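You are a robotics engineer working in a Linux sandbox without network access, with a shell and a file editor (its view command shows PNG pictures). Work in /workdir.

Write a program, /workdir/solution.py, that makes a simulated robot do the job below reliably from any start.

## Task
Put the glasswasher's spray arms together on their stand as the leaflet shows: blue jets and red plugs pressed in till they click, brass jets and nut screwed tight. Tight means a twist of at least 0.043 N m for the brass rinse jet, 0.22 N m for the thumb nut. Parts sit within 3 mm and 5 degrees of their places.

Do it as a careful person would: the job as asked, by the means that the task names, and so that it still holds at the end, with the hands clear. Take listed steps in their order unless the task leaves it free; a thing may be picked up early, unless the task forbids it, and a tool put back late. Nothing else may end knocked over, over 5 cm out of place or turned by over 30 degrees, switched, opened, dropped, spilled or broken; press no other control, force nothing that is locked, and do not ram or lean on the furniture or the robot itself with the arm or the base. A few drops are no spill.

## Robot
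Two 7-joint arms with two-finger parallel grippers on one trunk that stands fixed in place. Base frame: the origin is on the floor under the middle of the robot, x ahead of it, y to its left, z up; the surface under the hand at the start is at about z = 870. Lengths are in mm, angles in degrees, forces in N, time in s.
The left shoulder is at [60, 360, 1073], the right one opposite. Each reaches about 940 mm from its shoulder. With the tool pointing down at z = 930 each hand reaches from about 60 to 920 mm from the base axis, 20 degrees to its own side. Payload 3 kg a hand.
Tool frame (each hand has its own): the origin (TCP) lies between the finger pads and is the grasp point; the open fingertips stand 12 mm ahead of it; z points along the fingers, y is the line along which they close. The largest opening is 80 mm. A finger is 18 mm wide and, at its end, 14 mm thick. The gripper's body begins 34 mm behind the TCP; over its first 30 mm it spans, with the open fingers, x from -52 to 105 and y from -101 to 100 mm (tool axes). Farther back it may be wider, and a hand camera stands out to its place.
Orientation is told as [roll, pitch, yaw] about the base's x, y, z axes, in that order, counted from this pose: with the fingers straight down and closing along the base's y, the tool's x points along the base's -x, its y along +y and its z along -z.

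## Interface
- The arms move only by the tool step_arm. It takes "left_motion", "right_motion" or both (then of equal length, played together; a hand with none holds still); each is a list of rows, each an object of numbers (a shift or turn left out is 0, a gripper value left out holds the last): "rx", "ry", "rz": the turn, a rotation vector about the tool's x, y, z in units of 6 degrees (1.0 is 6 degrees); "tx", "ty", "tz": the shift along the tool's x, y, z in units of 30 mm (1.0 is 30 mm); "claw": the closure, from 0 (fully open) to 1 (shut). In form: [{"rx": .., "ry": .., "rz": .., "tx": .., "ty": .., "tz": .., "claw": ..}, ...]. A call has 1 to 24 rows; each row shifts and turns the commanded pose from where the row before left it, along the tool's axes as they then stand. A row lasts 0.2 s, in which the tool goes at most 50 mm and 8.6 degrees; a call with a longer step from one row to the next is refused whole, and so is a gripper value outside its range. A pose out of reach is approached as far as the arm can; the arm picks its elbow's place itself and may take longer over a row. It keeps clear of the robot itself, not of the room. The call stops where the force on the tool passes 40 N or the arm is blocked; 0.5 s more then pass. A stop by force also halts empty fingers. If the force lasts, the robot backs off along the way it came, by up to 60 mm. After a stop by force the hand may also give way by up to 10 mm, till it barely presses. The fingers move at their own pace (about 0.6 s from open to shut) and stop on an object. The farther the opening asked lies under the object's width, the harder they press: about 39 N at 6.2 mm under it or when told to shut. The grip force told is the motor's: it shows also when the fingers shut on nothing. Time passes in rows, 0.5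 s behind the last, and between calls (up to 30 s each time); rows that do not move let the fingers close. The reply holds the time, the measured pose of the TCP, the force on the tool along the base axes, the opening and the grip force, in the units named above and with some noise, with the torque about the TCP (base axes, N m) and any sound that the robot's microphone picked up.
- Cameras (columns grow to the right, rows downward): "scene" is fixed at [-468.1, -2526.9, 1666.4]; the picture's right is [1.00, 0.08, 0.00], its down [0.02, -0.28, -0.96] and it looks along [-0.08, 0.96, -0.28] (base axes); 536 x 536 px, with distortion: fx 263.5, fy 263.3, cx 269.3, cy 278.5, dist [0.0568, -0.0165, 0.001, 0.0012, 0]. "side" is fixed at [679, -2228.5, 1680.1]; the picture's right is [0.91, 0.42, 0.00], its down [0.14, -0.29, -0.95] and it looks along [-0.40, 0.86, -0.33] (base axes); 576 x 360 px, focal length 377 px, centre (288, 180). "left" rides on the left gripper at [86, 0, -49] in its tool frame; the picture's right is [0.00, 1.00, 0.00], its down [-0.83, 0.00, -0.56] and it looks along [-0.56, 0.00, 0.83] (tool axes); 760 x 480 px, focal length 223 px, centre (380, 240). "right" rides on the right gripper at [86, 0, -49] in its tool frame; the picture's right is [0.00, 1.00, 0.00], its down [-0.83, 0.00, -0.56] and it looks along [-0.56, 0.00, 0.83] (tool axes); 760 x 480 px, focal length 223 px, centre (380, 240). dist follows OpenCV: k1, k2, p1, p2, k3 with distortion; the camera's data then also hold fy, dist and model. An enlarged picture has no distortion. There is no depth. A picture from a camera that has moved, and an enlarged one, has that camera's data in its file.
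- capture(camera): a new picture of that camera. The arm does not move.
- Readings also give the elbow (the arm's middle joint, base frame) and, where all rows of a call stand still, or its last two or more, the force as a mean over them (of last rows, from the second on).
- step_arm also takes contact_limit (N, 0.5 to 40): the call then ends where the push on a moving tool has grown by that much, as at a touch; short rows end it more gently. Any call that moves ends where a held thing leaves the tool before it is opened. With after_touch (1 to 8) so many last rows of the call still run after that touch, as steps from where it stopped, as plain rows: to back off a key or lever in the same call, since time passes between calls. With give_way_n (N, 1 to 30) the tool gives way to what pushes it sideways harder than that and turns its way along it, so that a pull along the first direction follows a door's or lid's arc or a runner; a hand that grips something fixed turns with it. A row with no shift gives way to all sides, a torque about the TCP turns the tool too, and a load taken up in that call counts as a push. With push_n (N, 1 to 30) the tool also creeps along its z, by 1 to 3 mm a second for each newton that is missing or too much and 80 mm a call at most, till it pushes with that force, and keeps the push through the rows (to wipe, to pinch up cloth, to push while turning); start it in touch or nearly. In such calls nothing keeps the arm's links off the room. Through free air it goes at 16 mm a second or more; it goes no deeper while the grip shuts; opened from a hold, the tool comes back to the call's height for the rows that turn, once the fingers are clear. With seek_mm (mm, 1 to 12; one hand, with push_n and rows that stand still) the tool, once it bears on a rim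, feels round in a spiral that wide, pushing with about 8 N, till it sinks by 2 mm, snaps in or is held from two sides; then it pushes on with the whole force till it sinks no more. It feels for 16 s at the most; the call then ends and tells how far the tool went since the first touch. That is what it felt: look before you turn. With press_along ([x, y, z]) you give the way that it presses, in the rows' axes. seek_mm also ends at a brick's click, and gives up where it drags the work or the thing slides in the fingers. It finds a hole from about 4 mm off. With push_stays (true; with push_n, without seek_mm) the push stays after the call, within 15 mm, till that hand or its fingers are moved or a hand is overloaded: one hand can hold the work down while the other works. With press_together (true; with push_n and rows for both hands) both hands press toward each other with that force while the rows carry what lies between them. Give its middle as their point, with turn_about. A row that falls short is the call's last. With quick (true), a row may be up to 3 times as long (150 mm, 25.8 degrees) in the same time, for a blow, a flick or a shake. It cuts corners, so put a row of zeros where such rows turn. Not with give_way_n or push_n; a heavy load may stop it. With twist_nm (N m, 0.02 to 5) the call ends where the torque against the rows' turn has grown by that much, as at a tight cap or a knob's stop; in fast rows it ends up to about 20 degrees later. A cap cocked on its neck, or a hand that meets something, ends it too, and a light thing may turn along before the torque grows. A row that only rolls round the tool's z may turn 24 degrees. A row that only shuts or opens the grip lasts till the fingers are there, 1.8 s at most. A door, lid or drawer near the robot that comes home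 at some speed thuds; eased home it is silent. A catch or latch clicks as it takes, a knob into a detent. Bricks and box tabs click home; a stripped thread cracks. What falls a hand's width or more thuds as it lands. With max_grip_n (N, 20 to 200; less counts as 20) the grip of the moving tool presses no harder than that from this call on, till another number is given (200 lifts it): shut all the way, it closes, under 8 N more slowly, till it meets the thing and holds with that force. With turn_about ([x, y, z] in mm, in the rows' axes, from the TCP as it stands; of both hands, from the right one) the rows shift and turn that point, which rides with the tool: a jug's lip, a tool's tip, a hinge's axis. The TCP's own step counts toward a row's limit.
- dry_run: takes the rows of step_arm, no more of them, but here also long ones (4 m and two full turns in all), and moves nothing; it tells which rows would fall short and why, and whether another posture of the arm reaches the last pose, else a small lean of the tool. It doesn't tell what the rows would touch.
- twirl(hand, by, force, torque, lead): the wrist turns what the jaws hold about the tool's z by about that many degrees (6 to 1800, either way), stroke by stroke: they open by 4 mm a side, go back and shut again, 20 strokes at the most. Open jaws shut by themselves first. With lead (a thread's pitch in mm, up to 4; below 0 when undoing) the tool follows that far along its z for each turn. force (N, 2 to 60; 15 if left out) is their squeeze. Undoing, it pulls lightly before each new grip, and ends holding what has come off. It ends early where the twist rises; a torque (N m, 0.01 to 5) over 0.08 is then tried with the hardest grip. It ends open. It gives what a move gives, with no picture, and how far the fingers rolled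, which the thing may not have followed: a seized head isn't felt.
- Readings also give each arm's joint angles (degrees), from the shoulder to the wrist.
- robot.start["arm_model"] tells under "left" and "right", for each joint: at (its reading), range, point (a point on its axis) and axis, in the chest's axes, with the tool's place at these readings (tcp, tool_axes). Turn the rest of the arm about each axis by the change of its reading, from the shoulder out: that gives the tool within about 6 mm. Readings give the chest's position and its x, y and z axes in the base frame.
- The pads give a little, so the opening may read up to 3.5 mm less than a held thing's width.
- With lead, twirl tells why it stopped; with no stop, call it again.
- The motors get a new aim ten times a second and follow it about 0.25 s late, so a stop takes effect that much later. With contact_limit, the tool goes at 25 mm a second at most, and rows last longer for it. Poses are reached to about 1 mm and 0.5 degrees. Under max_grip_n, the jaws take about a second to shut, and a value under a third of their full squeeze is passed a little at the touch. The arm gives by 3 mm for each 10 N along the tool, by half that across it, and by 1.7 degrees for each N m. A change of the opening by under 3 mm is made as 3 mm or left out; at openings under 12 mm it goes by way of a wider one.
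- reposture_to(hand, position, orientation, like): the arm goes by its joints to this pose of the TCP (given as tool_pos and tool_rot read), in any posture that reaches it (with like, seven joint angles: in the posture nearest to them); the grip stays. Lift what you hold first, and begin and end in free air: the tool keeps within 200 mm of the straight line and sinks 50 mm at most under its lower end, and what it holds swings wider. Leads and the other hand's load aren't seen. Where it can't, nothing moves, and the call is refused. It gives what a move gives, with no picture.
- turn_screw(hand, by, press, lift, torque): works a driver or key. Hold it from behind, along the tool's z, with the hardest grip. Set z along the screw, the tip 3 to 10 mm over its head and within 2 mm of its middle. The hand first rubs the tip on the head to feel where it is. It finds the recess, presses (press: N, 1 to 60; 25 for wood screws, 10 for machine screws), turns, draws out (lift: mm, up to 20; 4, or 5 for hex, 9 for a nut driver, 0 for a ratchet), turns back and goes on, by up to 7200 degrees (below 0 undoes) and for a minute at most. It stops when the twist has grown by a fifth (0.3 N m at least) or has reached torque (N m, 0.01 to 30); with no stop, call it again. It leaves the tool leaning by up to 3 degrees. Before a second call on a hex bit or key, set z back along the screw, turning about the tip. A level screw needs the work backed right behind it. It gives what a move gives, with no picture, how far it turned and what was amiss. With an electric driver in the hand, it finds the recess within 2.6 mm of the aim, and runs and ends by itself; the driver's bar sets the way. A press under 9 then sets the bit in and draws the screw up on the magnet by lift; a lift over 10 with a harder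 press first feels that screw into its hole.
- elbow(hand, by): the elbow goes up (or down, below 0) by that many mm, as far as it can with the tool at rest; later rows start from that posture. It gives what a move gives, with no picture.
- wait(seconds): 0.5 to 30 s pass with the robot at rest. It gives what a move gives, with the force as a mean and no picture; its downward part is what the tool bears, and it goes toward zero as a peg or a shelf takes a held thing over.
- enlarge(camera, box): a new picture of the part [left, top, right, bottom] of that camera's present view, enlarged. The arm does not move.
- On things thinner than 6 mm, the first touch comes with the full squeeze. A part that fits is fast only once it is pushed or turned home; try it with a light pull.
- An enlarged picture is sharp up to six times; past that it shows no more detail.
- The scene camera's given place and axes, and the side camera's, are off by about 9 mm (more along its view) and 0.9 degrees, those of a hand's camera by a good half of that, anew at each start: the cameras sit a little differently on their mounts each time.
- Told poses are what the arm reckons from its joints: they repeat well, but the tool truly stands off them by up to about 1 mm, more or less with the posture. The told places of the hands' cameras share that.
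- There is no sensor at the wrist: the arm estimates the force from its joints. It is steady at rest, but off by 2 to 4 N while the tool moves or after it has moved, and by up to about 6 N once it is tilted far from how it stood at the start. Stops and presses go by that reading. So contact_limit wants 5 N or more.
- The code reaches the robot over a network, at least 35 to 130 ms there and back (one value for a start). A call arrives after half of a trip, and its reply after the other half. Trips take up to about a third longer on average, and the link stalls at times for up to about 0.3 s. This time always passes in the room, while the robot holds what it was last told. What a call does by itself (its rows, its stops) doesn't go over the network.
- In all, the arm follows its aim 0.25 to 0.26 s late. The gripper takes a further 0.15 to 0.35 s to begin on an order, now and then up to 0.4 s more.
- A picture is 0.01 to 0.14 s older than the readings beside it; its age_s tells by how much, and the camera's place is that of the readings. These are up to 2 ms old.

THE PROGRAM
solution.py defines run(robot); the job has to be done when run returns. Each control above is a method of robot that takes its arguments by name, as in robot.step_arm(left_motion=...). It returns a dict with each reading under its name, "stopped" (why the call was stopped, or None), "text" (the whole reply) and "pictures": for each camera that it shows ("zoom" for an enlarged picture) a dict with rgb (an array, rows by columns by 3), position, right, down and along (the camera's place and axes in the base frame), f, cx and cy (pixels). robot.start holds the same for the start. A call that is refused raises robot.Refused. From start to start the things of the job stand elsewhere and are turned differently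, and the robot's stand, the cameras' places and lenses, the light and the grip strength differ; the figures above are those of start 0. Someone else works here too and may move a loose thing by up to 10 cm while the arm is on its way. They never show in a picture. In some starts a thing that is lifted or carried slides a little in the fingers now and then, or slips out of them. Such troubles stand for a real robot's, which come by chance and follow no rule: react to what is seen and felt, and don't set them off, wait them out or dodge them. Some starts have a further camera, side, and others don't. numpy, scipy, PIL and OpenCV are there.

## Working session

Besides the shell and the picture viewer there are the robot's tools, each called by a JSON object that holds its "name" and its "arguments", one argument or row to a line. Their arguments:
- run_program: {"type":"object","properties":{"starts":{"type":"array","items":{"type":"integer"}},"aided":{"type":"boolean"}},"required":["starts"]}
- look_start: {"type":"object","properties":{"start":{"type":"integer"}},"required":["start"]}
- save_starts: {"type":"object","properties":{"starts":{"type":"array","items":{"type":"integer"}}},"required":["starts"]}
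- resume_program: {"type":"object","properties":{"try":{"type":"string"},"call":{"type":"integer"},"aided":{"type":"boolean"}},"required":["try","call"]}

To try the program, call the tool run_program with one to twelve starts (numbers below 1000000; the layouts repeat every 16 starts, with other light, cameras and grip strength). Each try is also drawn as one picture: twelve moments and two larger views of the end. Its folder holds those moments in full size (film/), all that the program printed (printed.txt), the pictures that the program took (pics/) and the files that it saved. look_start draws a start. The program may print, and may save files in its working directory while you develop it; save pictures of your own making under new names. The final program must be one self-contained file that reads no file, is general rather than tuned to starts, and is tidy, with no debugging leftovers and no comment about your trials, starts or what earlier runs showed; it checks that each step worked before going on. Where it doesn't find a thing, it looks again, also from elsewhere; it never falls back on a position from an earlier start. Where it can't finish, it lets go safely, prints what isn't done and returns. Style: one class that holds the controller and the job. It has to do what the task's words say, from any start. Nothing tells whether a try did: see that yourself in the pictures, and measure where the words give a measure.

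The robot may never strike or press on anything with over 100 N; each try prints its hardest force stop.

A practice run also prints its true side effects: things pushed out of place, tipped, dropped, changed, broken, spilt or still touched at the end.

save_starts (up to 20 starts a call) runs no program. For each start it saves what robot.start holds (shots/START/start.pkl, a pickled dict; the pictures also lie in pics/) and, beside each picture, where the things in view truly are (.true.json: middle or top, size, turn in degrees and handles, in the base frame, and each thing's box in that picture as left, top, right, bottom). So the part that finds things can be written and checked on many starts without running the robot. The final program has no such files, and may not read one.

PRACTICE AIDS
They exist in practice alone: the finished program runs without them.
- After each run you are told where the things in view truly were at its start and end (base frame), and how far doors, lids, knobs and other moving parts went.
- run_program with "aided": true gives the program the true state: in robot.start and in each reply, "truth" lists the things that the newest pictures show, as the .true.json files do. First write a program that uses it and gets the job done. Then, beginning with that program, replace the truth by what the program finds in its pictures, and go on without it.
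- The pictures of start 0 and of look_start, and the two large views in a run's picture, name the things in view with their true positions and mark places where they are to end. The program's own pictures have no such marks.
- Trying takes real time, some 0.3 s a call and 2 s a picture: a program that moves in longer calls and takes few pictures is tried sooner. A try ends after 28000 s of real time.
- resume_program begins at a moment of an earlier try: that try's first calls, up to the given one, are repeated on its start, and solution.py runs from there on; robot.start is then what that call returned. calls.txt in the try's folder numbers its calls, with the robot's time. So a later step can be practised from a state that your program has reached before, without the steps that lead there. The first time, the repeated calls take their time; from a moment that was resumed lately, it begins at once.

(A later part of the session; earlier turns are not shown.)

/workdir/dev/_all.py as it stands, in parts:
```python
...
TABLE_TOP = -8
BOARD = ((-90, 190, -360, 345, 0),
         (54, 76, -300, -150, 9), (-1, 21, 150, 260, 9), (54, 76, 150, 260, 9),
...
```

```bash
cd /workdir && cat src/c_control.py
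```

```text
# ---------------------------------------------------------------- the job

MAP_CORNER, MAP_SHAPE = np.array([0, -800]), (1600, 1250)
LINK_UNDERSIDE = np.array([(0, 0, -52)] + [(40 * np.cos(a), 40 * np.sin(a), -36) for a in np.arange(8) * np.pi / 4])


def height(relief, points):
    return sample(relief, points[..., :2] - MAP_CORNER)


def headroom(relief, points):
    return (points[..., 2] - height(relief, points)).min(-1)


def stamp_blocks(relief, blocks, origin):
    for x0, x1, y0, y1, top in blocks:
        (c0, r0), (c1, r1) = np.rint(np.maximum(origin[:2] + [[x0, y0], [x1, y1]] - MAP_CORNER, 0)).astype(int)
        relief[r0:r1 + 1, c0:c1 + 1] = np.maximum(relief[r0:r1 + 1, c0:c1 + 1], origin[2] + top)


def stamp_points(relief, points):
    column, row = np.clip(np.rint(points[:, :2] - MAP_CORNER), 0, np.array(MAP_SHAPE[::-1]) - 1).astype(int).T
    np.maximum.at(relief, (row, column), points[:, 2].astype(np.float32))


def spread_jaws(points, opening):
    """The hand's points in the tool's axes at these openings."""
    return points[:, :3] + points[:, 3:] * [0, 0.5, 0] * np.asarray(opening)[..., None, None]


def motion_rows(frames):
    """The rows of step_arm that lead from each frame to the next."""
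    steps = inv(frames[:-1]) @ frames[1:]
    values = np.c_[steps[:, :3, 3] / 30, Rotation.from_matrix(steps[:, :3, :3]).as_rotvec(degrees=True) / 6]
    return [dict(zip(('tx', 'ty', 'tz', 'rx', 'ry', 'rz'), row)) for row in values.tolist()]


class Job:
    """Controls the robot and does the job. A step that goes wrong raises RuntimeError."""

    def __init__(self, robot):
        self.robot = robot
        self.readings = dict(robot.start)
        self.yaws = {hand: robot.start[hand + '_tool_rot'][2] for hand in SIDES}
        self.mounts = {hand: np.eye(4) for hand in SIDES}
        self.whites = {hand: np.median(robot.start['pictures'][hand]['rgb'], (0, 1)) * 0.6 for hand in SIDES}
        self.bench = self.stand = self.leaflet = self.map = None
        self.parts = []
        self.held = None
        self.dead_ends = []

    # ------------------------------------------------------------ controls and readings

    def command(self, name, **arguments):
        try:
            reply = getattr(self.robot, name)(**arguments)
        except self.robot.Refused as refusal:
            raise RuntimeError(f'{name} was refused: {refusal}') from refusal
        self.readings.update(reply)
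        return reply

    def tool(self, hand):
        roll, pitch, yaw = self.readings[hand + '_tool_rot']
        return tool_frame([*self.readings[hand + '_tool_pos'], pitch, yaw]) @ rigid(rx=-roll)

    def pose(self, hand):
        _, pitch, yaw = self.readings[hand + '_tool_rot']
        return np.r_[self.readings[hand + '_tool_pos'], pitch, self.yaws[hand] + wrap(yaw - self.yaws[hand])]

    def opening(self, hand):
        return self.readings[hand + '_gripper_width']

    def joints(self, hand):
        return self.readings[hand + '_joint angles']

    def set_jaws(self, hand, opening):
        self.command('step_arm', **{hand + '_motion': [{'claw': float(np.clip(1 - opening / FULL_OPENING, 0, 1))}]})

    def glide(self, hand, *stops, step=40.0, **limits):
        """Move in straight lines through the stops. Gives the last reply, which may tell of a stop."""
        poses = [self.pose(hand)]
        for stop in stops:
            change = stop - poses[-1]
            count = int(max(norm(change[:3]) / step, norm(change[3:]) / 8)) + 1
            poses += list(np.linspace(poses[-1], stop, count + 1)[1:])
        last = norm((poses[-1] - poses[-2])[:3])
        if last > 8:
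            poses.insert(-1, poses[-1] + (poses[-2] - poses[-1]) * 3 / last)
        rows = motion_rows(np.array([self.tool(hand), *tool_frame(poses[1:])]))
        for first in range(0, len(rows), 24):
            reply = self.command('step_arm', **{hand + '_motion': rows[first:first + 24]}, **limits)
            yaws = np.array(poses[first:first + 25])[:, 4]
            self.yaws[hand] = yaws[abs(wrap(yaws - self.readings[hand + '_tool_rot'][2])).argmin()]
            if reply['stopped']:
                break
        return reply

    def move(self, hand, *stops, **options):
        """Glide, and make sure that the hand got there."""
        stopped = self.glide(hand, *stops, **options)['stopped']
        if stopped or norm(self.pose(hand) - stops[-1]) > 4:
            self.dead_ends.append(stops[-1])
            raise RuntimeError(f'the {hand} hand did not get through: {stopped or "out of reach"}')

    # ------------------------------------------------------------ the height map

    def furniture(self):
        """The heights of what loose parts may rest on."""
        relief = np.full(MAP_SHAPE, self.bench[2] + TABLE_TOP, np.float32)
        stamp_blocks(relief, BOARD, self.stand)
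        stamp_points(relief, STAND.surface + self.stand)
        return relief

    def chart(self):
        """Draw up the heights of everything but the held part, with margins of three widths."""
        relief = self.furniture()
        stamp_blocks(relief, PINS, self.stand)
        stamp_blocks(relief, KEEP_OUT, self.bench)
        low, high = self.leaflet.model.blocks[0]
        stamp_points(relief, carry(self.leaflet.frame, grid([0], span(low[1], high[1], 0.7),
                                                            span(0, high[2], 1.3)).T))
        for part in self.parts:
            stamp_points(relief, carry(part.frame, part.model.surface))
        close, near, wide = (cv2.dilate(relief, np.ones((size, size))) for size in (3, 11, 29))
        self.map = Record(close=close, near=near, wide=wide)

    def finger_room(self, poses, opening):
        return headroom(self.map.close, carry(tool_frame(poses), spread_jaws(FINGERTIPS, opening))) - 0.7

    def hand_room(self, poses, opening):
        return headroom(self.map.near, carry(tool_frame(poses), spread_jaws(HAND, opening))) - 3

    def arm_room(self, hand, poses):
        """The room to the arm's limits; below zero also where the wrist or forearm would touch."""
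        room, centres = posture(hand, poses)
        points = (centres[..., None, :] + LINK_UNDERSIDE).reshape(*room.shape, -1, 3)
        return np.minimum(room, 5 * (headroom(self.map.wide, points) - 3))

    def in_view(self, poses, target, hover):
        """Tell whether the camera, that much over these poses, has a free line to the target."""
        cameras = (tool_frame(poses) @ CAMERA_MOUNT)[:, :3, 3] + [0, 0, hover]
        line = target + unit(cameras - target)[:, None] * span(24, 100, 4)[:, None]
        return headroom(self.map.close, line) > 0

    def drawback(self, hand, poses, room):
        """What speaks against these poses: little room, reaching across, or a failure there before."""
        cost = 0.25 * np.maximum(30 - room, 0) + 0.02 * np.maximum(-SIDES[hand] * poses[:, 1], 0)
        for pose in self.dead_ends:
            cost += 15 * (norm((poses - pose) * [1, 1, 0, 2, 1], axis=1) < 25)
        return cost

    # ------------------------------------------------------------ paths

    def path(self, hand, stops):
        """Poses that take the wrist straight from stop to stop and over all obstacles, or None."""
        poses = [stops[0]]
        for ends in map(np.array, zip(stops, stops[1:])):
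            change, axes = ends[1] - ends[0], tool_frame(ends)[:, :3, 2]
            count = 4 * (int(max(norm(change[:2]) / 36, norm(change[3:]) / 7.5)) + 1) + 1
            leg = np.linspace(*ends, count)
            leg[:, :2] += 207 * (tool_frame(leg)[:, :3, 2] - np.linspace(*axes, count))[:, :2]
            poses += list(leg[1:])
        poses = np.array(poses)
        points = [spread_jaws(np.vstack([FINGERTIPS[::3], HAND]), self.opening(hand))]
        if self.held and self.held.hand == hand:
            points.append(carry(self.held.frame, thin(self.held.model.surface, 600)))
        links = (posture(hand, poses)[1][:, :, None] + LINK_UNDERSIDE).reshape(len(poses), -1, 3)
        needed = poses[:, 2] - np.minimum(headroom(self.map.wide, carry(tool_frame(poses), np.vstack(points))) - 14,
                                          headroom(self.map.wide, links) - 3)
        needed[[0, -1]] = np.maximum(needed[[0, -1]], poses[[0, -1], 2])
        levels = np.array([needed[max(i - 3, 0):i + 4].max() for i in range(0, len(poses), 4)])
        for _ in range(300):
            levels[1:-1] = np.maximum(levels[1:-1], (levels[:-2] + levels[2:]) / 2)
        poses = np.c_[poses[::4, :2], levels, poses[::4, 3:]]
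        if levels.max() > self.bench[2] + 380 or self.arm_room(hand, poses).min() < min(
                self.arm_room(hand, stops[0]), 0) - 8:
            return None
        return np.array([poses[0], *poses, poses[-1], stops[-1]])

    def find_path(self, hand, goal):
        """The direct path or a detour nearer the shoulder, whichever the arm can follow."""
        def drawn_in(pose):
            inward = unit([60, 360 * SIDES[hand]] - pose[:2])
            return pose + np.r_[90 * inward, 0, 0, 0]

        start = self.pose(hand)
        upright = (drawn_in(start) + drawn_in(goal)) / 2 * [1, 1, 1, 0, 1]
        for detour in ([], [upright], [drawn_in(start)], [drawn_in(goal)], [drawn_in(start), drawn_in(goal)],
                       [drawn_in(start), upright, drawn_in(goal)]):
            path = self.path(hand, [start, *detour, goal])
            if path is not None:
                rows = motion_rows(np.array([self.tool(hand), *tool_frame(thin(path[1:], 24))]))
                if not any('fall short' in key for key in self.command('dry_run', **{hand + '_motion': rows})):
                    return path
        return None

    def rest_pose(self, hand):
        return np.array([380, 430 * SIDES[hand], self.bench[2] + 290, 0, 0])

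    def travel(self, hand, goal):
        """Take a hand to a pose over the bench, with the other one out of the way."""
        for other in SIDES:
            if other != hand:
                self.rest(other)
        path = self.find_path(hand, goal)
        if path is None and abs(self.joints(hand)[2]) + abs(self.joints(hand)[4]) > 90:
            self.unwind(hand)
            path = self.find_path(hand, goal)
        if path is None:
            self.dead_ends.append(goal)
            raise RuntimeError(f'no free path for the {hand} hand')
        self.move(hand, *path)
        if abs(self.joints(hand)[2]) > 40:
            self.command('elbow', hand=hand, by=200)

    def rest(self, hand):
        """Park a hand beside the work, with its arm in a plain posture."""
        goal = self.rest_pose(hand)
        if norm(self.pose(hand) - goal) > 10:
            path = self.find_path(hand, goal)
            if path is None or self.glide(hand, *path)['stopped'] or abs(self.joints(hand)[2]) > 50:
                self.unwind(hand)

    def unwind(self, hand):
        """Rise clear of the work and go by the joints to the rest pose, in the posture of the start."""
        goal = self.rest_pose(hand)
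        self.glide(hand, raised(self.pose(hand), max(goal[2] - 40 - self.pose(hand)[2], 0)))
        self.command('reposture_to', hand=hand, position=goal[:3].tolist(), orientation=[0, 0, 0],
                     like=list(self.robot.start[hand + '_joint angles']))
        self.yaws[hand] = 0
```

```bash
cd /workdir && cat src/d_look.py; cat dev/lib.py dev/data.py dev/rec.py dev/truth.py dev/mk2.sh dev/d1.py
```

```text
    # ------------------------------------------------------------ taking pictures

    def view(self, hand, picture):
        """A picture made ready for fitting, with the frames of the room and the tool in its camera's axes."""
        rgb, told = picture['rgb'].astype(np.float32), np.eye(4)
        told[:3] = np.transpose([picture[key] for key in ('right', 'down', 'along', 'position')])
        hsv = cv2.cvtColor(cv2.GaussianBlur(rgb + 1, (0, 0), 1) / np.float32(self.whites[hand]), cv2.COLOR_RGB2HSV)
        hsv[..., 0] = (hsv[..., 0] + 30) % 360
        return Record(hand=hand, told=told, room=inv(told @ self.mounts[hand]),
                      tool=inv(CAMERA_MOUNT @ self.mounts[hand]), opening=self.opening(hand),
                      focal=picture['f'], centre=np.array([picture['cx'], picture['cy']]) - 0.5,
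                      soft=cv2.GaussianBlur(16 * np.sqrt(rgb), (0, 0), 0.8), hsv=hsv, fields={})

    def photograph(self, hand, *regions):
        """An enlarged view that just takes in the regions, each a middle and its reach along x, y and z."""
        corners = np.vstack([middle + grid(*[(-1, 1)] * 3).T * reach for middle, reach in regions])
        whole = self.robot.start['pictures'][hand]
        size = np.array(whole['rgb'].shape[1::-1])
        lens = Record(focal=whole['f'], centre=np.array([whole['cx'], whole['cy']]))
        pixels = np.clip(project(lens, carry(inv(self.tool(hand) @ CAMERA_MOUNT @ self.mounts[hand]), corners)), 0, size)
        half = np.clip((np.ptp(pixels, axis=0) / size).max(), 1 / 6, 1) * size / 2
        middle = np.clip((pixels.min(0) + pixels.max(0)) / 2, half, size - half)
        box = np.rint(np.r_[middle - half, middle + half]).astype(int).tolist()
        return self.view(hand, self.command('enlarge', camera=hand, box=box)['pictures']['zoom'])

    def scenery(self, view, *left_out):
        """What may hide things in a view, as bodies in the camera's axes."""
        things = [part for part in self.parts if not any(part is other for other in left_out)]
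        if self.stand is not None and not any(other is STAND for other in left_out):
            things.append(body(STAND, rigid(*self.stand)))
        bodies = [body(jaws(view.opening)[0], view.tool)] + [body(t.model, view.room @ t.frame) for t in things]
        if self.held and self.held.hand == view.hand and not any(other is self.held for other in left_out):
            bodies.append(body(self.held.model, view.tool @ self.held.frame))
        return bodies

    # ------------------------------------------------------------ finding the stand and calibrating

    def sight_stand(self, view):
        return sighting(view, STAND, lambda at: view.room @ rigid(*at), self.scenery(view, STAND))

    def spot_stand(self, view, level):
        """Seek the stand's blue foot anywhere in a view. Gives the quality of the match and the place."""
        seen = self.sight_stand(view)
        places = grid(span(350, 950, 5), span(-500, 500, 5), [level])
        foot = circles([(55, 17), (40, 17)], 25)[:, :3]
        share = sample(colour_mask(view, STAND), project(view, carry(seen.place(places), foot))).mean(1)
        guess = places[:, share >= share.max() - 0.05].mean(1)
        guess = best_of(seen, guess, guess[:, None] + grid(around(24, 2), around(24, 2), [0]), 3)
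        place = fit([seen], guess, (5, 5, 0.05))
        return share.max() * quality(seen, place), place

    def find_stand(self):
        """Find the stand roughly, in the pictures of the start or else from other directions."""
        level = 870 - TABLE_TOP
        views = [self.view(hand, self.robot.start['pictures'][hand]) for hand in SIDES]
        for turn in (25, -50, 0):
            score, place = max((self.spot_stand(view, level) for view in views), key=lambda found: found[0])
            if score > 0.15:
                self.bench, self.stand = place, place
                self.leaflet = self.leaflet_at(185, 0, -330, 420)
                return
            for hand in SIDES:
                self.move(hand, self.pose(hand) + [-40, 0, 20, 0, turn * SIDES[hand]])
            views = [self.view(hand, self.command('capture', camera=hand)['pictures'][hand]) for hand in SIDES]
        raise RuntimeError('the stand is not to be seen')

    def calibrate(self):
        """Find how the cameras sit on the hands, from the finger pads and two views each of the stand."""
        pads, stands, sheets = [], [], []
        for hand, side in SIDES.items():
            self.set_jaws(hand, FULL_OPENING)
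            for stop in ([-40, 70 * side, 195, -28, -35 * side], [-40, 200 * side, 250, 0, 10 * side]):
                self.travel(hand, np.r_[self.stand, 0, 0] + stop)
                stands.append(self.photograph(hand, (self.stand + [0, 0, 10], (72, 72, 12)),
                                              (self.stand + [0, 0, 125], (12, 12, 12))))
                if stop[3]:
                    sheets.append(self.photograph(hand, (self.stand + [270, 0, 70], (30, 330, 70))))
            pads.append(self.photograph(hand, (self.pose(hand)[:3], (15, 62, 15))))
        self.solve_mounts(pads, stands)
        for view in sheets:
            view.room = inv(view.told @ self.mounts[view.hand])
        self.measure_leaflet(sheets)

    def solve_mounts(self, pads, stands):
        """Fit both mounts, the stand's place and a small error in each told pose to the views."""
        mount = {'left': slice(0, 6), 'right': slice(6, 12)}
        guess = np.r_[np.zeros(12), self.stand, np.zeros(3 * len(stands))]
        spread = np.r_[[4, 4, 4, 0.6, 0.6, 0.6] * 2, 20, 20, 1.5, [0.4] * 3 * len(stands)]

        def pad_sighting(view):
            return sighting(view, jaws(FULL_OPENING)[1],
                            lambda v: inv(CAMERA_MOUNT @ rigid(*v[mount[view.hand]])), [])

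        def stand_sighting(view, error):
            return sighting(view, STAND, lambda v: inv(view.told @ rigid(*v[mount[view.hand]]))
                            @ rigid(*(v[12:15] + v[error:error + 3])), self.scenery(view, STAND))

        def search(seen, values, first, offsets, tolerance):
            trials = np.tile(values[:, None], offsets.shape[1])
            trials[first:first + 3] += offsets
            return best_of(seen, values, trials, tolerance)

        values, sightings = guess, []
        for view in pads:
            sightings.append(pad_sighting(view))
            values = search(sightings[-1], values, mount[view.hand].start, grid(*[around(12, 1)] * 3), 0.7)
        for error, view in zip(range(15, len(guess), 3), stands):
            sightings.append(stand_sighting(view, error))
            values = search(sightings[-1], values, error, grid(around(18, 1.5), around(18, 1.5), around(8, 2)), 1.5)
        values = fit(sightings, guess, spread, values, windows=(7, 7, 5, 3.5, 2.5))
        if min(quality(seen, values) for seen in sightings) < 0.25:
            raise RuntimeError('the cameras could not be calibrated')
        self.mounts = {hand: rigid(*values[mount[hand]]) for hand in SIDES}
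        self.bench = self.stand = values[12:15]

    def leaflet_at(self, foot, turn, right, left):
        frame = rigid(*self.bench) @ rigid(foot, 0, TABLE_TOP, rz=turn) @ rigid(ry=LEAFLET_LEAN)
        length = LEAFLET_HEIGHT / np.cos(np.radians(LEAFLET_LEAN))
        return body(model(blocks=[((0, right, 0), (3, left, length))]), frame)

    def measure_leaflet(self, views):
        """Find the leaning plane on which two views show the same print, and where the print ends."""
        across, up = span(-330, 330, 3), span(12, 125, 3)
        points, greys = grid([0], across, up).T, [view.soft.mean(2) for view in views]

        def likeness(foot, turn):
            frame = self.leaflet_at(foot, turn, 0, 0).frame
            a, b = (sample(grey, project(view, carry(view.room @ frame, points))).reshape(len(across), -1)
                    for view, grey in zip(views, greys))
            a, b = a - cv2.blur(a, (5, 5)), b - cv2.blur(b, (5, 5))
            return (2 * a * b).sum(1) / (a * a + b * b + 10).sum(1)

        foot, turn = max(grid(span(170, 290, 2), around(4, 1)).T, key=lambda trial: likeness(*trial).mean())
        gain = np.r_[0, np.cumsum(likeness(foot, turn) - 0.25)]
        right, left = np.unravel_index(np.triu(gain - gain[:, None]).argmax(), (len(gain),) * 2)
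        if left - right > 80:
            self.leaflet = self.leaflet_at(foot - 2, turn, across[right] - 12, 420)
        self.chart()
import sys,pickle,glob,time,json
sys.path.insert(0,'/workdir/dev')
_src=''.join(open(f).read() for f in sorted(glob.glob('/workdir/src/[a-z]_*.py')))
open('/workdir/dev/_all.py','w').write(_src)
exec(compile(_src,'/workdir/dev/_all.py','exec'))
np.set_printoptions(precision=2, suppress=True, linewidth=170)
def tile(ims,cols,sc=1,name='/workdir/my/v.png',flip=True):
    ims=[cv2.resize(np.ascontiguousarray(i[::-1,::-1] if flip else i),None,fx=sc,fy=sc,interpolation=cv2.INTER_AREA) for i in ims]
    while len(ims)%cols: ims.append(0*ims[0])
    cv2.imwrite(name,np.vstack([np.hstack(ims[i:i+cols]) for i in range(0,len(ims),cols)]))
def dots(im,uv,col=(0,255,255),r=10):
    for a in uv:
        if abs(a).max()<5000: cv2.circle(im,tuple(np.round(a*16).astype(int)),r,col,-1,cv2.LINE_AA,4)
    return im
def bgr(view): return np.ascontiguousarray(np.clip((view.soft/16)**2,0,255).astype(np.uint8)[:,:,::-1])
def overlay(seen,values,im=None,col=(0,255,255),r=10):
    im=bgr(seen.view) if im is None else im; e=edges_of(seen,values)
    return dots(im,image_edges(seen.view,e,seen.place(values))[0],col,r) if len(e) else im
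def readlog(d):
    out=[]
    with open(d+'/log.pkl','rb') as f:
        while True:
            try: out.append(pickle.load(f))
            except EOFError: return out
def decode(r):
    r=dict(r)
    if 'pictures' in r: r['pictures']={c:{**p,'rgb':cv2.imdecode(p['rgb'],1)} for c,p in r['pictures'].items()}
    return r
class EndOfLog(Exception): pass
class Replay:
    class Refused(Exception): pass
    def __init__(s,d): s.log=readlog(d); s.start=decode(s.log[0][2]); s.n=0
    def __getattr__(s,name):
        def call(**k):
            s.n+=1
            if s.n>=len(s.log): raise EndOfLog('end')
            nm,a,r=s.log[s.n]
            if nm=='refused': raise s.Refused(r['text'])
            if nm!=name: raise EndOfLog(f'diverged at {s.n}: {nm} vs {name}')
            return decode(r)
        return call
from lib import *
def calibrated(d,hook=None):
    """Job calibrated from a run's log, plus all later views (offline, independent of the motion code)."""
    log=readlog(d); j=Job(Record(start=decode(log[0][2]))); j.find_stand(); pics=[]
    for nm,a,r in log[1:]:
        if nm=='enlarge': pics.append((a['camera'],r,dict(j.readings)))
        elif nm!='refused': j.readings.update(r)
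    def view(k):
        h,r,rd=pics[k]; j.readings=rd; return j.view(h,decode(r)['pictures']['zoom'])
    V=[view(k) for k in range(8)]
    j.solve_mounts([V[3],V[7]],[V[0],V[2],V[4],V[6]])
    j.measure_leaflet([view(1),view(5)])
    return j,view,len(pics)


import pickle, time, traceback
np.set_printoptions(precision=2, suppress=True, linewidth=170)
class Recorder:
    def __init__(s, robot):
        s.r = robot; s.start = robot.start; s.Refused = robot.Refused; s.f = open('log.pkl', 'wb'); s.n = 0; s.put('start', {}, robot.start)
    def put(s, name, args, reply):
        r = {k: v for k, v in reply.items() if k != 'pictures'}
        if name in ('start', 'enlarge', 'capture'):
            r['pictures'] = {c: {**p, 'rgb': cv2.imencode('.png', p['rgb'], [cv2.IMWRITE_PNG_COMPRESSION, 1])[1]} for c, p in reply['pictures'].items() if c in ('left', 'right', 'zoom')}
        pickle.dump((name, args, r), s.f); s.f.flush()
    def __getattr__(s, name):
        def call(**k):
            s.n += 1
            try: o = getattr(s.r, name)(**k)
            except s.Refused as e:
                s.put('refused', k, {'text': str(e)}); raise
            s.put(name, k, o); return o
        return call
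import json,glob,numpy as np
def things(n):
    out=[]
    for f in sorted(glob.glob(f'/workdir/shots/{n}/pics/*.true.json')):
        d=json.load(open(f)); d=d if isinstance(d,list) else d.get('things',d)
        for t in d:
            if not any(o['name']==t['name'] and np.linalg.norm(np.subtract(o['centre'],t['centre']))<3 for o in out): out.append(t)
    return out
if __name__=='__main__':
    import cv2
    ims=[]
    for n in range(16):
        T=things(n); ring=[t for t in T if 'ring' in t['name']]
        S=np.array(ring[0]['centre'][:2])+[-5,125]
        im=np.full((400,900,3),230,np.uint8); P=lambda x,y:(int(420-y),int(280-x))
        cv2.rectangle(im,P(-90,-360),P(190,345),(150,150,150),-1); cv2.circle(im,P(0,0),65,(120,60,30),-1)
        for x,a,b in((65,-300,-150),(10,150,260),(65,150,260),(10,285,315),(65,285,315)): cv2.rectangle(im,P(x-11,a),P(x+11,b),(110,110,110),-1)
        col={'push':(255,0,0),'bras':(0,160,220),'flus':(0,0,255),'thru':(255,255,255),'spac':(0,160,0),'spin':(200,200,200),'thum':(0,0,0)}
        cnt={}
        for t in T:
            x,y=np.array(t['centre'][:2])-S; a=np.radians(t['yaw']); k=t['name'][:4]; cnt[k]=cnt.get(k,0)+1
            if 'arm' in t['name']:
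                d=np.array([np.cos(a),np.sin(a)])*t['size'][0]/2; cv2.line(im,P(x-d[0],y-d[1]),P(x+d[0],y+d[1]),(190,190,190),28 if k=='wide' else 16)
        for t in T:
            x,y=np.array(t['centre'][:2])-S; k=t['name'][:4]
            if k in col:
                cv2.circle(im,P(x,y),int(t['size'][0]/2),col[k],-1)
                if t['tilt'] not in(0,90) or (t['tilt']==0 and k in('push','bras')) or (t['tilt']==90 and k not in('push','bras')): cv2.putText(im,str(t['tilt']),P(x,y-10),0,.6,(0,0,0),2)
            elif 'arm' not in t['name']: print(n,t)
        cv2.putText(im,f'{n} S={S}',(5,20),0,.7,(0,0,0),2); ims.append(cv2.resize(im,None,fx=.55,fy=.55,interpolation=cv2.INTER_AREA)); print(n,S,cnt)
    cv2.imwrite('/workdir/my/v.png',np.vstack([np.hstack(ims[i:i+4]) for i in range(0,16,4)]))
cd /workdir; cat src/[a-z]_*.py dev/rec.py dev/$1.py > solution.py; python -m py_compile solution.py && wc -l solution.py
def run(robot):
    r=Recorder(robot); j=Job(r)
    j.find_stand(); print(j.stand); j.chart()
    try: j.calibrate()
    except RuntimeError as e: print(e)
    print(j.stand,j.leaflet.frame[:3,3]-j.stand,j.leaflet.model.blocks[0,:,1],j.readings['time_s'])
    for hand in ('right','left'):
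        side=SIDES[hand]
        for stop in ([20,215*side,262,0,0],[20,330*side,262,0,-90*side]):
            try: j.travel(hand,np.r_[j.stand,0,0]+stop)
            except RuntimeError as e: print(hand,stop,e); continue
            cam=(j.tool(hand)@CAMERA_MOUNT)[:3,3]
            for a in (30,240):
                for b in (-120,120):
                    c=carry(rigid(cam[0],cam[1],j.stand[2]+8,rz=stop[4]),np.array([[a,b,0.]]))[0]
                    j.photograph(hand,(c,(125,125,0)))
    print(j.readings['time_s'])
```

```bash
cd /workdir && sed -i 's/BOARD = ((-90, 190, -360, 345, 0),/BOARD = ((-90, 178, -360, 360, 0),/; s/across\[right\] - 12, 420/across[right] - 4, 420/' src/*.py && cp my/v.png my/survey3.png && cat dev/t8.py dev/t9.py && python dev/truth.py && cp my/v.png my/layouts.png
```

```text
from data import *
import builtins,data,lib
ims=[]
for n in (1,3):
    q=lib.quality; qs=[]
    def quality(seen,v): 
        r=q(seen,v); qs.append(r); ims.append(overlay(seen,v,r=14)); return r
    lib.quality=quality
    j,view,N=calibrated(f'/workdir/runs/018_start{n}'); lib.quality=q; del ims[-8:-6]
    print(np.array(qs),[np.r_[m[:3,3],Rotation.from_matrix(m[:3,:3]).as_rotvec(degrees=True)] for m in j.mounts.values()])
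    for k in (1,5):
        v=view(k); lo,hi=j.leaflet.model.blocks[0]
        P=np.vstack([grid([0],span(lo[1],hi[1],6),[0]).T,grid([0],[lo[1]],span(0,300,6)).T]); ims.append(dots(bgr(v),project(v,carry(v.room@j.leaflet.frame,P)),r=24))
tile(ims,4,.62)
from data import *
j,view,N=calibrated('/workdir/runs/018_start3'); ims=[]
for k in (8,9,10,11,16,17,18,19):
    v=view(k); im=bgr(v)
    for x0,x1,y0,y1,t in BOARD+PINS:
        P=np.c_[perimeter(rectangle(x0,x1,y0,y1),3),np.full(len(perimeter(rectangle(x0,x1,y0,y1),3)),t)]+j.stand
        dots(im,project(v,carry(v.room,P)),r=8)
    ims.append(im); print(v.focal)
tile([ims[i] for i in (0,2,5,7,1,3)],2,1.2)
0 [705.  25.] {'thru': 1, 'wide': 1, 'spac': 1, 'narr': 1, 'spin': 1, 'push': 6, 'flus': 2, 'bras': 3}
1 [655. -75.] {'thru': 1, 'wide': 1, 'spac': 1, 'narr': 1, 'spin': 1, 'push': 6, 'flus': 2, 'bras': 3}
2 [655. -25.] {'thru': 1, 'wide': 1, 'spac': 1, 'narr': 1, 'spin': 1, 'push': 6, 'flus': 2, 'bras': 3}
3 [705. -75.] {'thru': 1, 'wide': 1, 'spac': 1, 'narr': 1, 'spin': 1, 'push': 6, 'flus': 2, 'bras': 3}
4 [705. -25.] {'thru': 1, 'wide': 1, 'spac': 1, 'narr': 1, 'spin': 1, 'push': 6, 'flus': 2, 'bras': 3}
5 [705.  25.] {'thru': 1, 'wide': 1, 'spac': 1, 'narr': 1, 'spin': 1, 'push': 6, 'flus': 2, 'bras': 3}
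6 [605. 125.] {'thru': 1, 'wide': 1, 'spac': 1, 'narr': 1, 'spin': 1, 'push': 6, 'flus': 2, 'bras': 3}
7 [ 655. -125.] {'thru': 1, 'wide': 1, 'spac': 1, 'narr': 1, 'spin': 1, 'push': 6, 'flus': 2, 'bras': 3}
8 [ 705. -125.] {'thru': 1, 'wide': 1, 'spac': 1, 'narr': 1, 'spin': 1, 'push': 6, 'flus': 2, 'bras': 3}
9 [605. -25.] {'thru': 1, 'wide': 1, 'spac': 1, 'narr': 1, 'spin': 1, 'push': 6, 'flus': 2, 'bras': 3}
10 [705. -75.] {'thru': 1, 'wide': 1, 'spac': 1, 'narr': 1, 'spin': 1, 'push': 6, 'flus': 2, 'bras': 3}
11 [655. -75.] {'thru': 1, 'wide': 1, 'spac': 1, 'narr': 1, 'spin': 1, 'push': 6, 'flus': 2, 'bras': 3}
12 [605.  25.] {'thru': 1, 'wide': 1, 'spac': 1, 'narr': 1, 'spin': 1, 'push': 6, 'flus': 2, 'bras': 3}
13 [605.  25.] {'thru': 1, 'wide': 1, 'spac': 1, 'narr': 1, 'spin': 1, 'push': 6, 'flus': 2, 'bras': 3}
14 [ 605. -125.] {'thru': 1, 'wide': 1, 'spac': 1, 'narr': 1, 'spin': 1, 'push': 6, 'flus': 2, 'bras': 3}
15 [ 705. -125.] {'thru': 1, 'wide': 1, 'spac': 1, 'narr': 1, 'spin': 1, 'push': 6, 'flus': 2, 'bras': 3}
```

View /workdir/my/layouts.png

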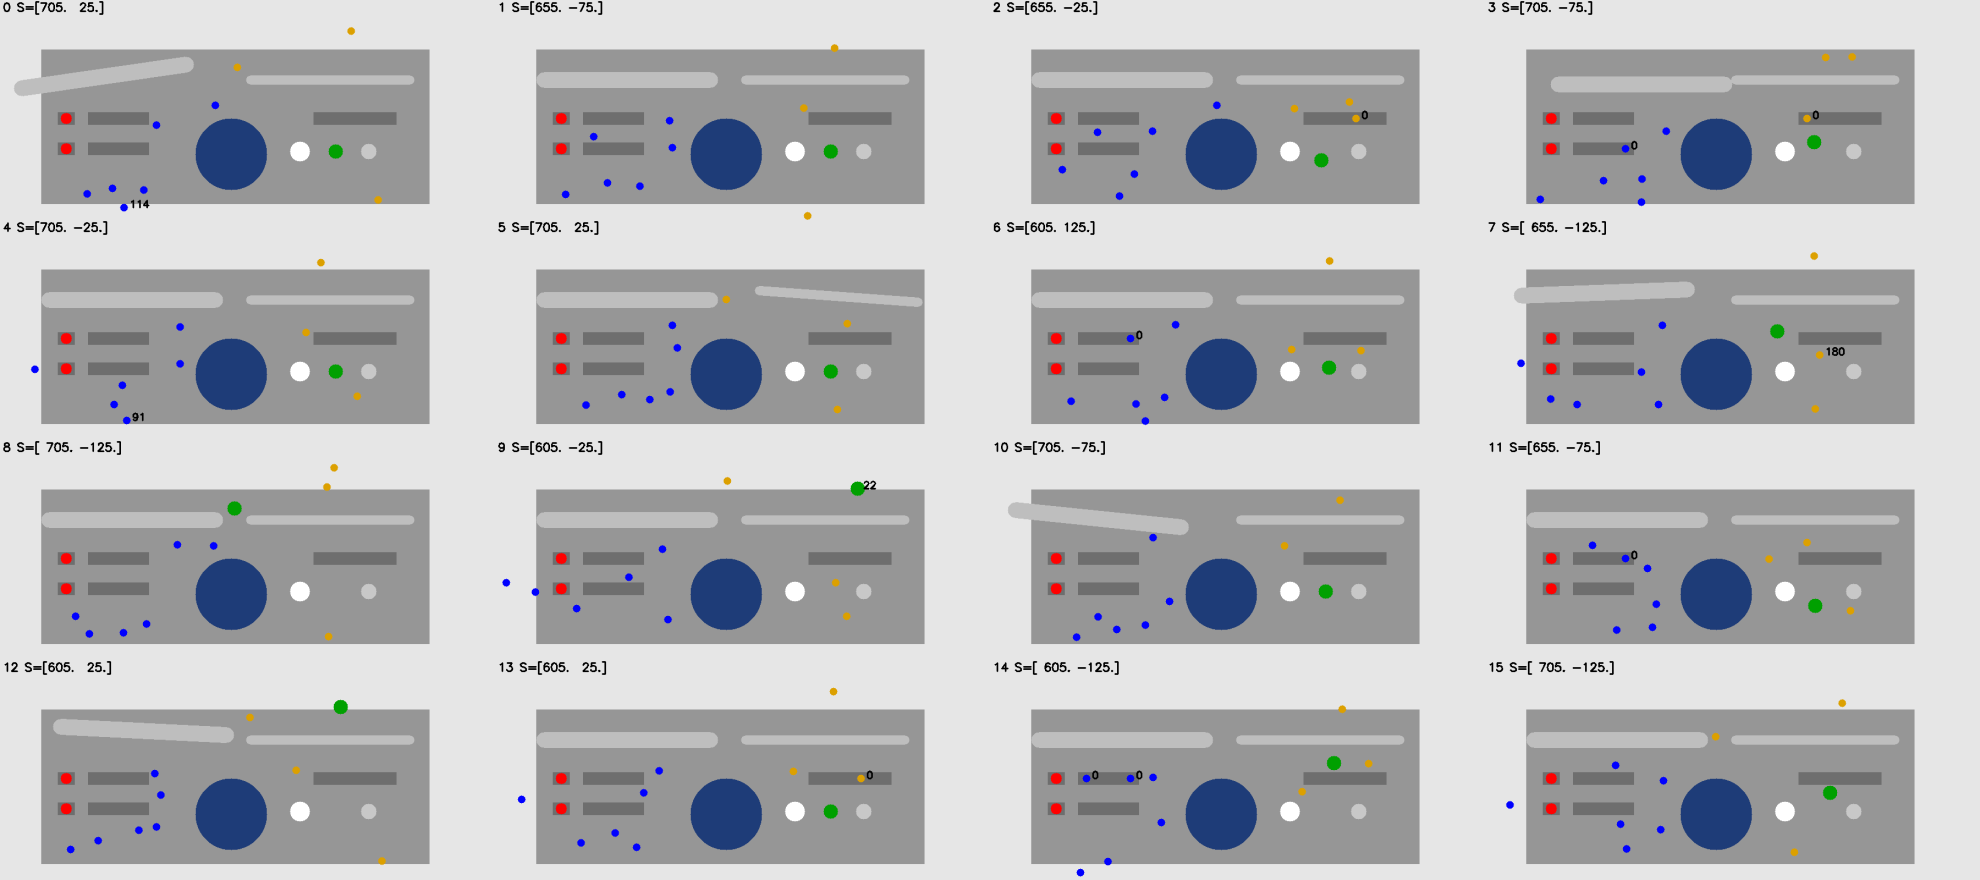

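View /workdir/my/survey3.png

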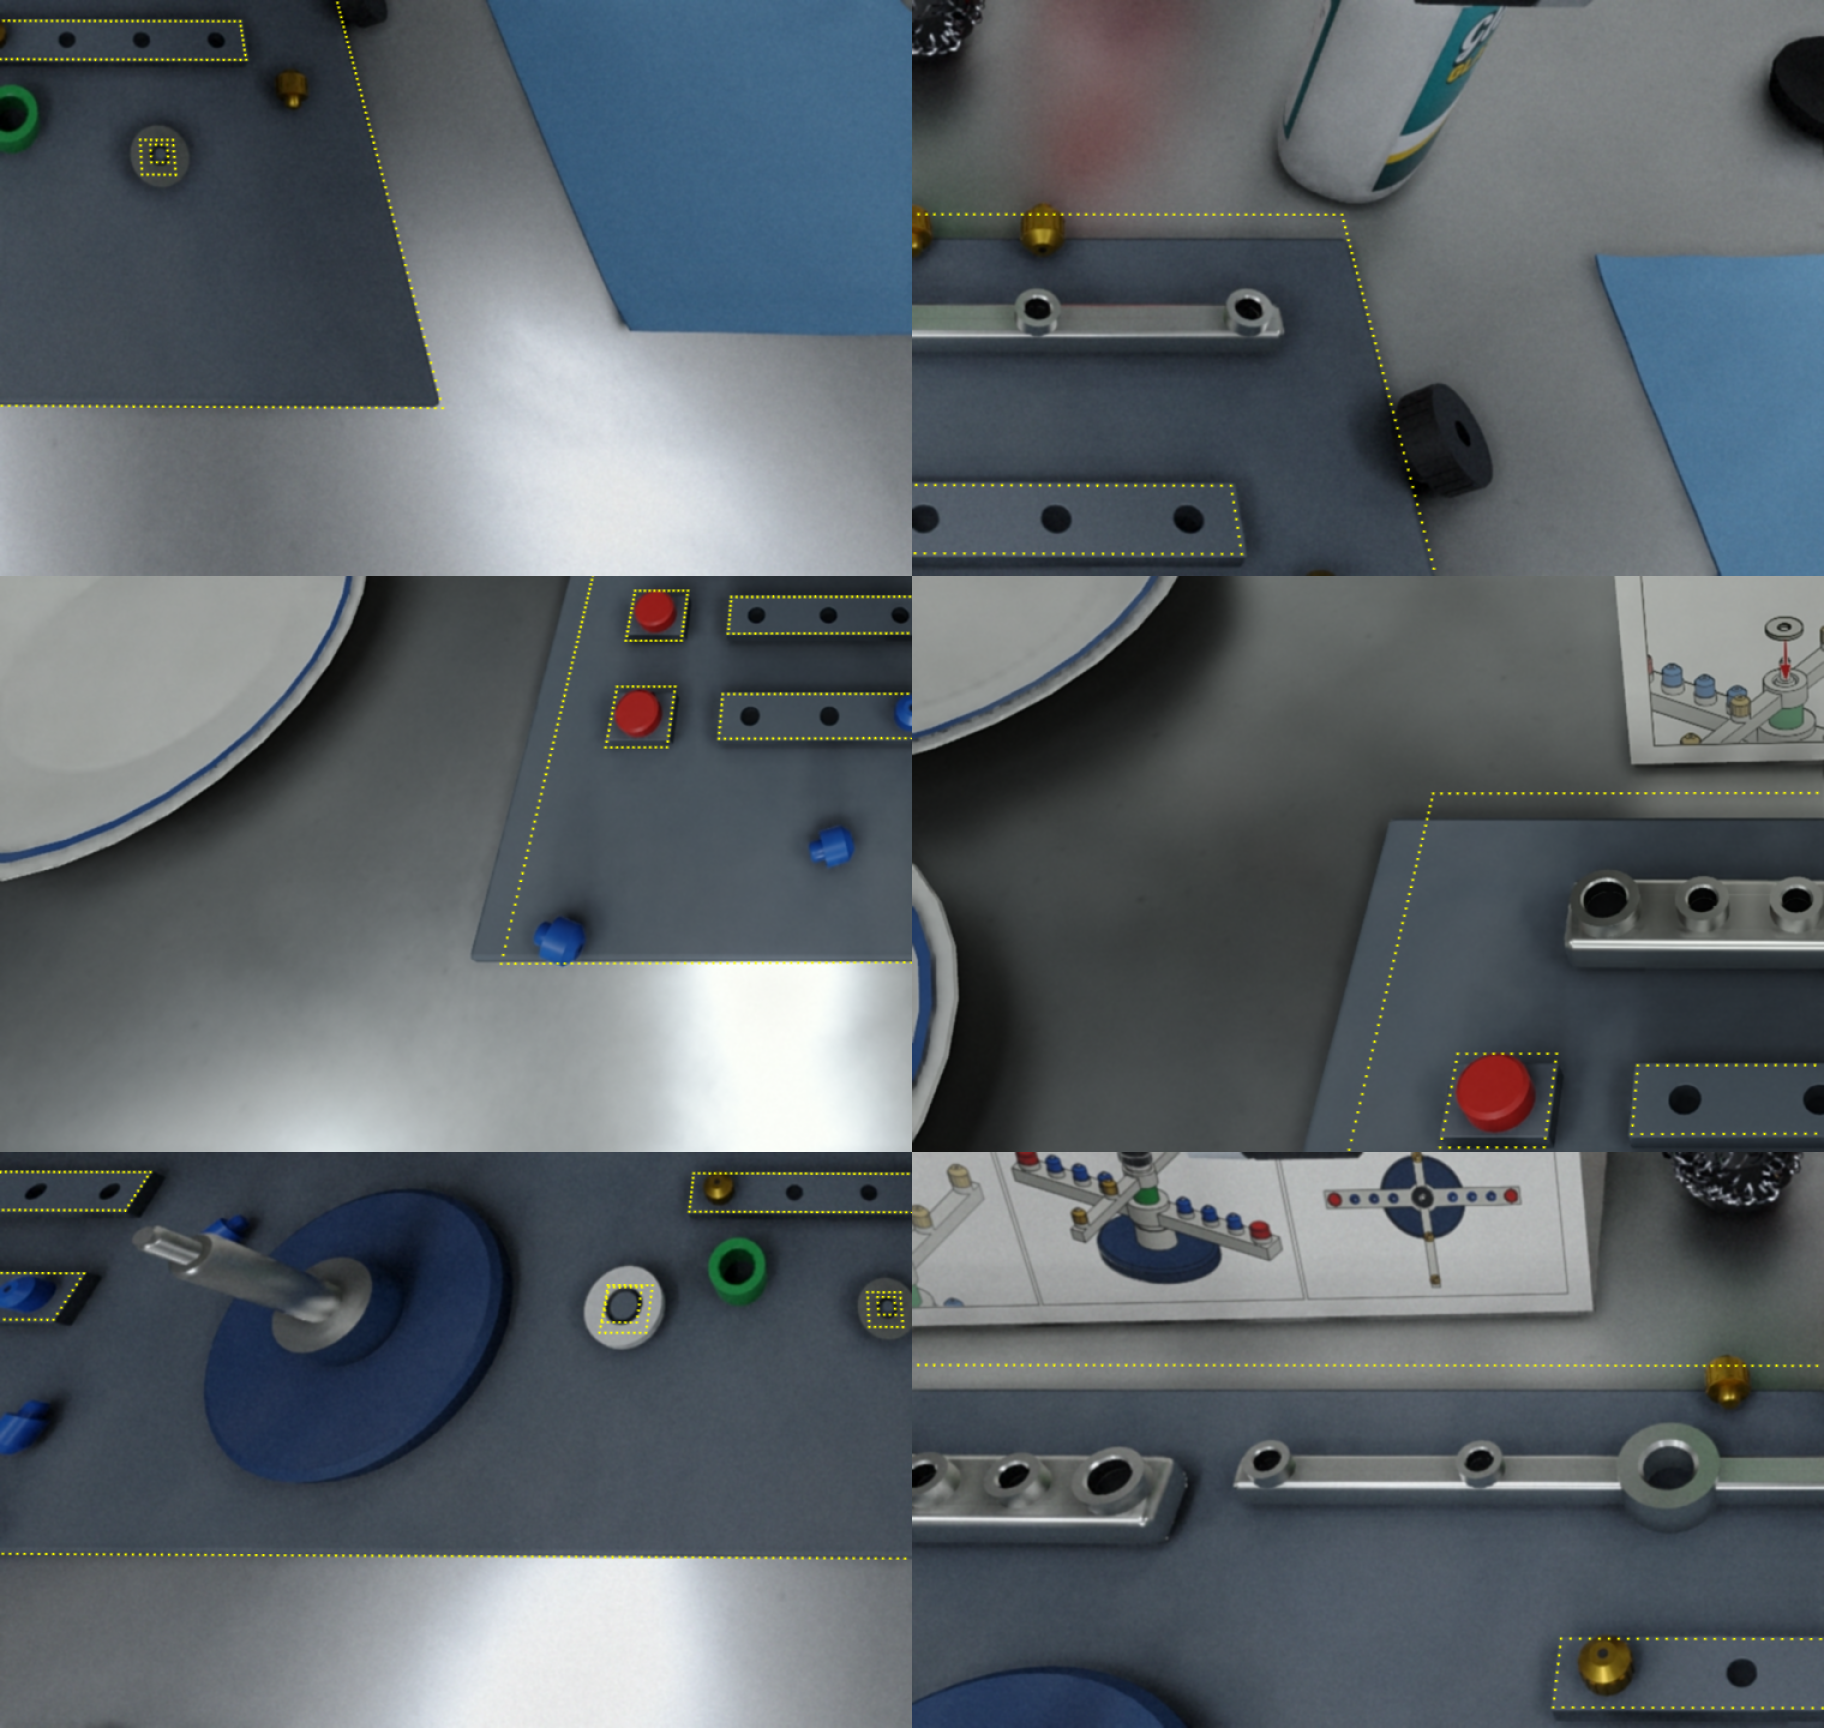

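```bash
cd /workdir && sh dev/mk2.sh d1 && du -sh runs && df -h . | tail -1
```

```text
823 solution.py
586M	runs
/dev/vda        252G  2.1G   80G   3% /
```

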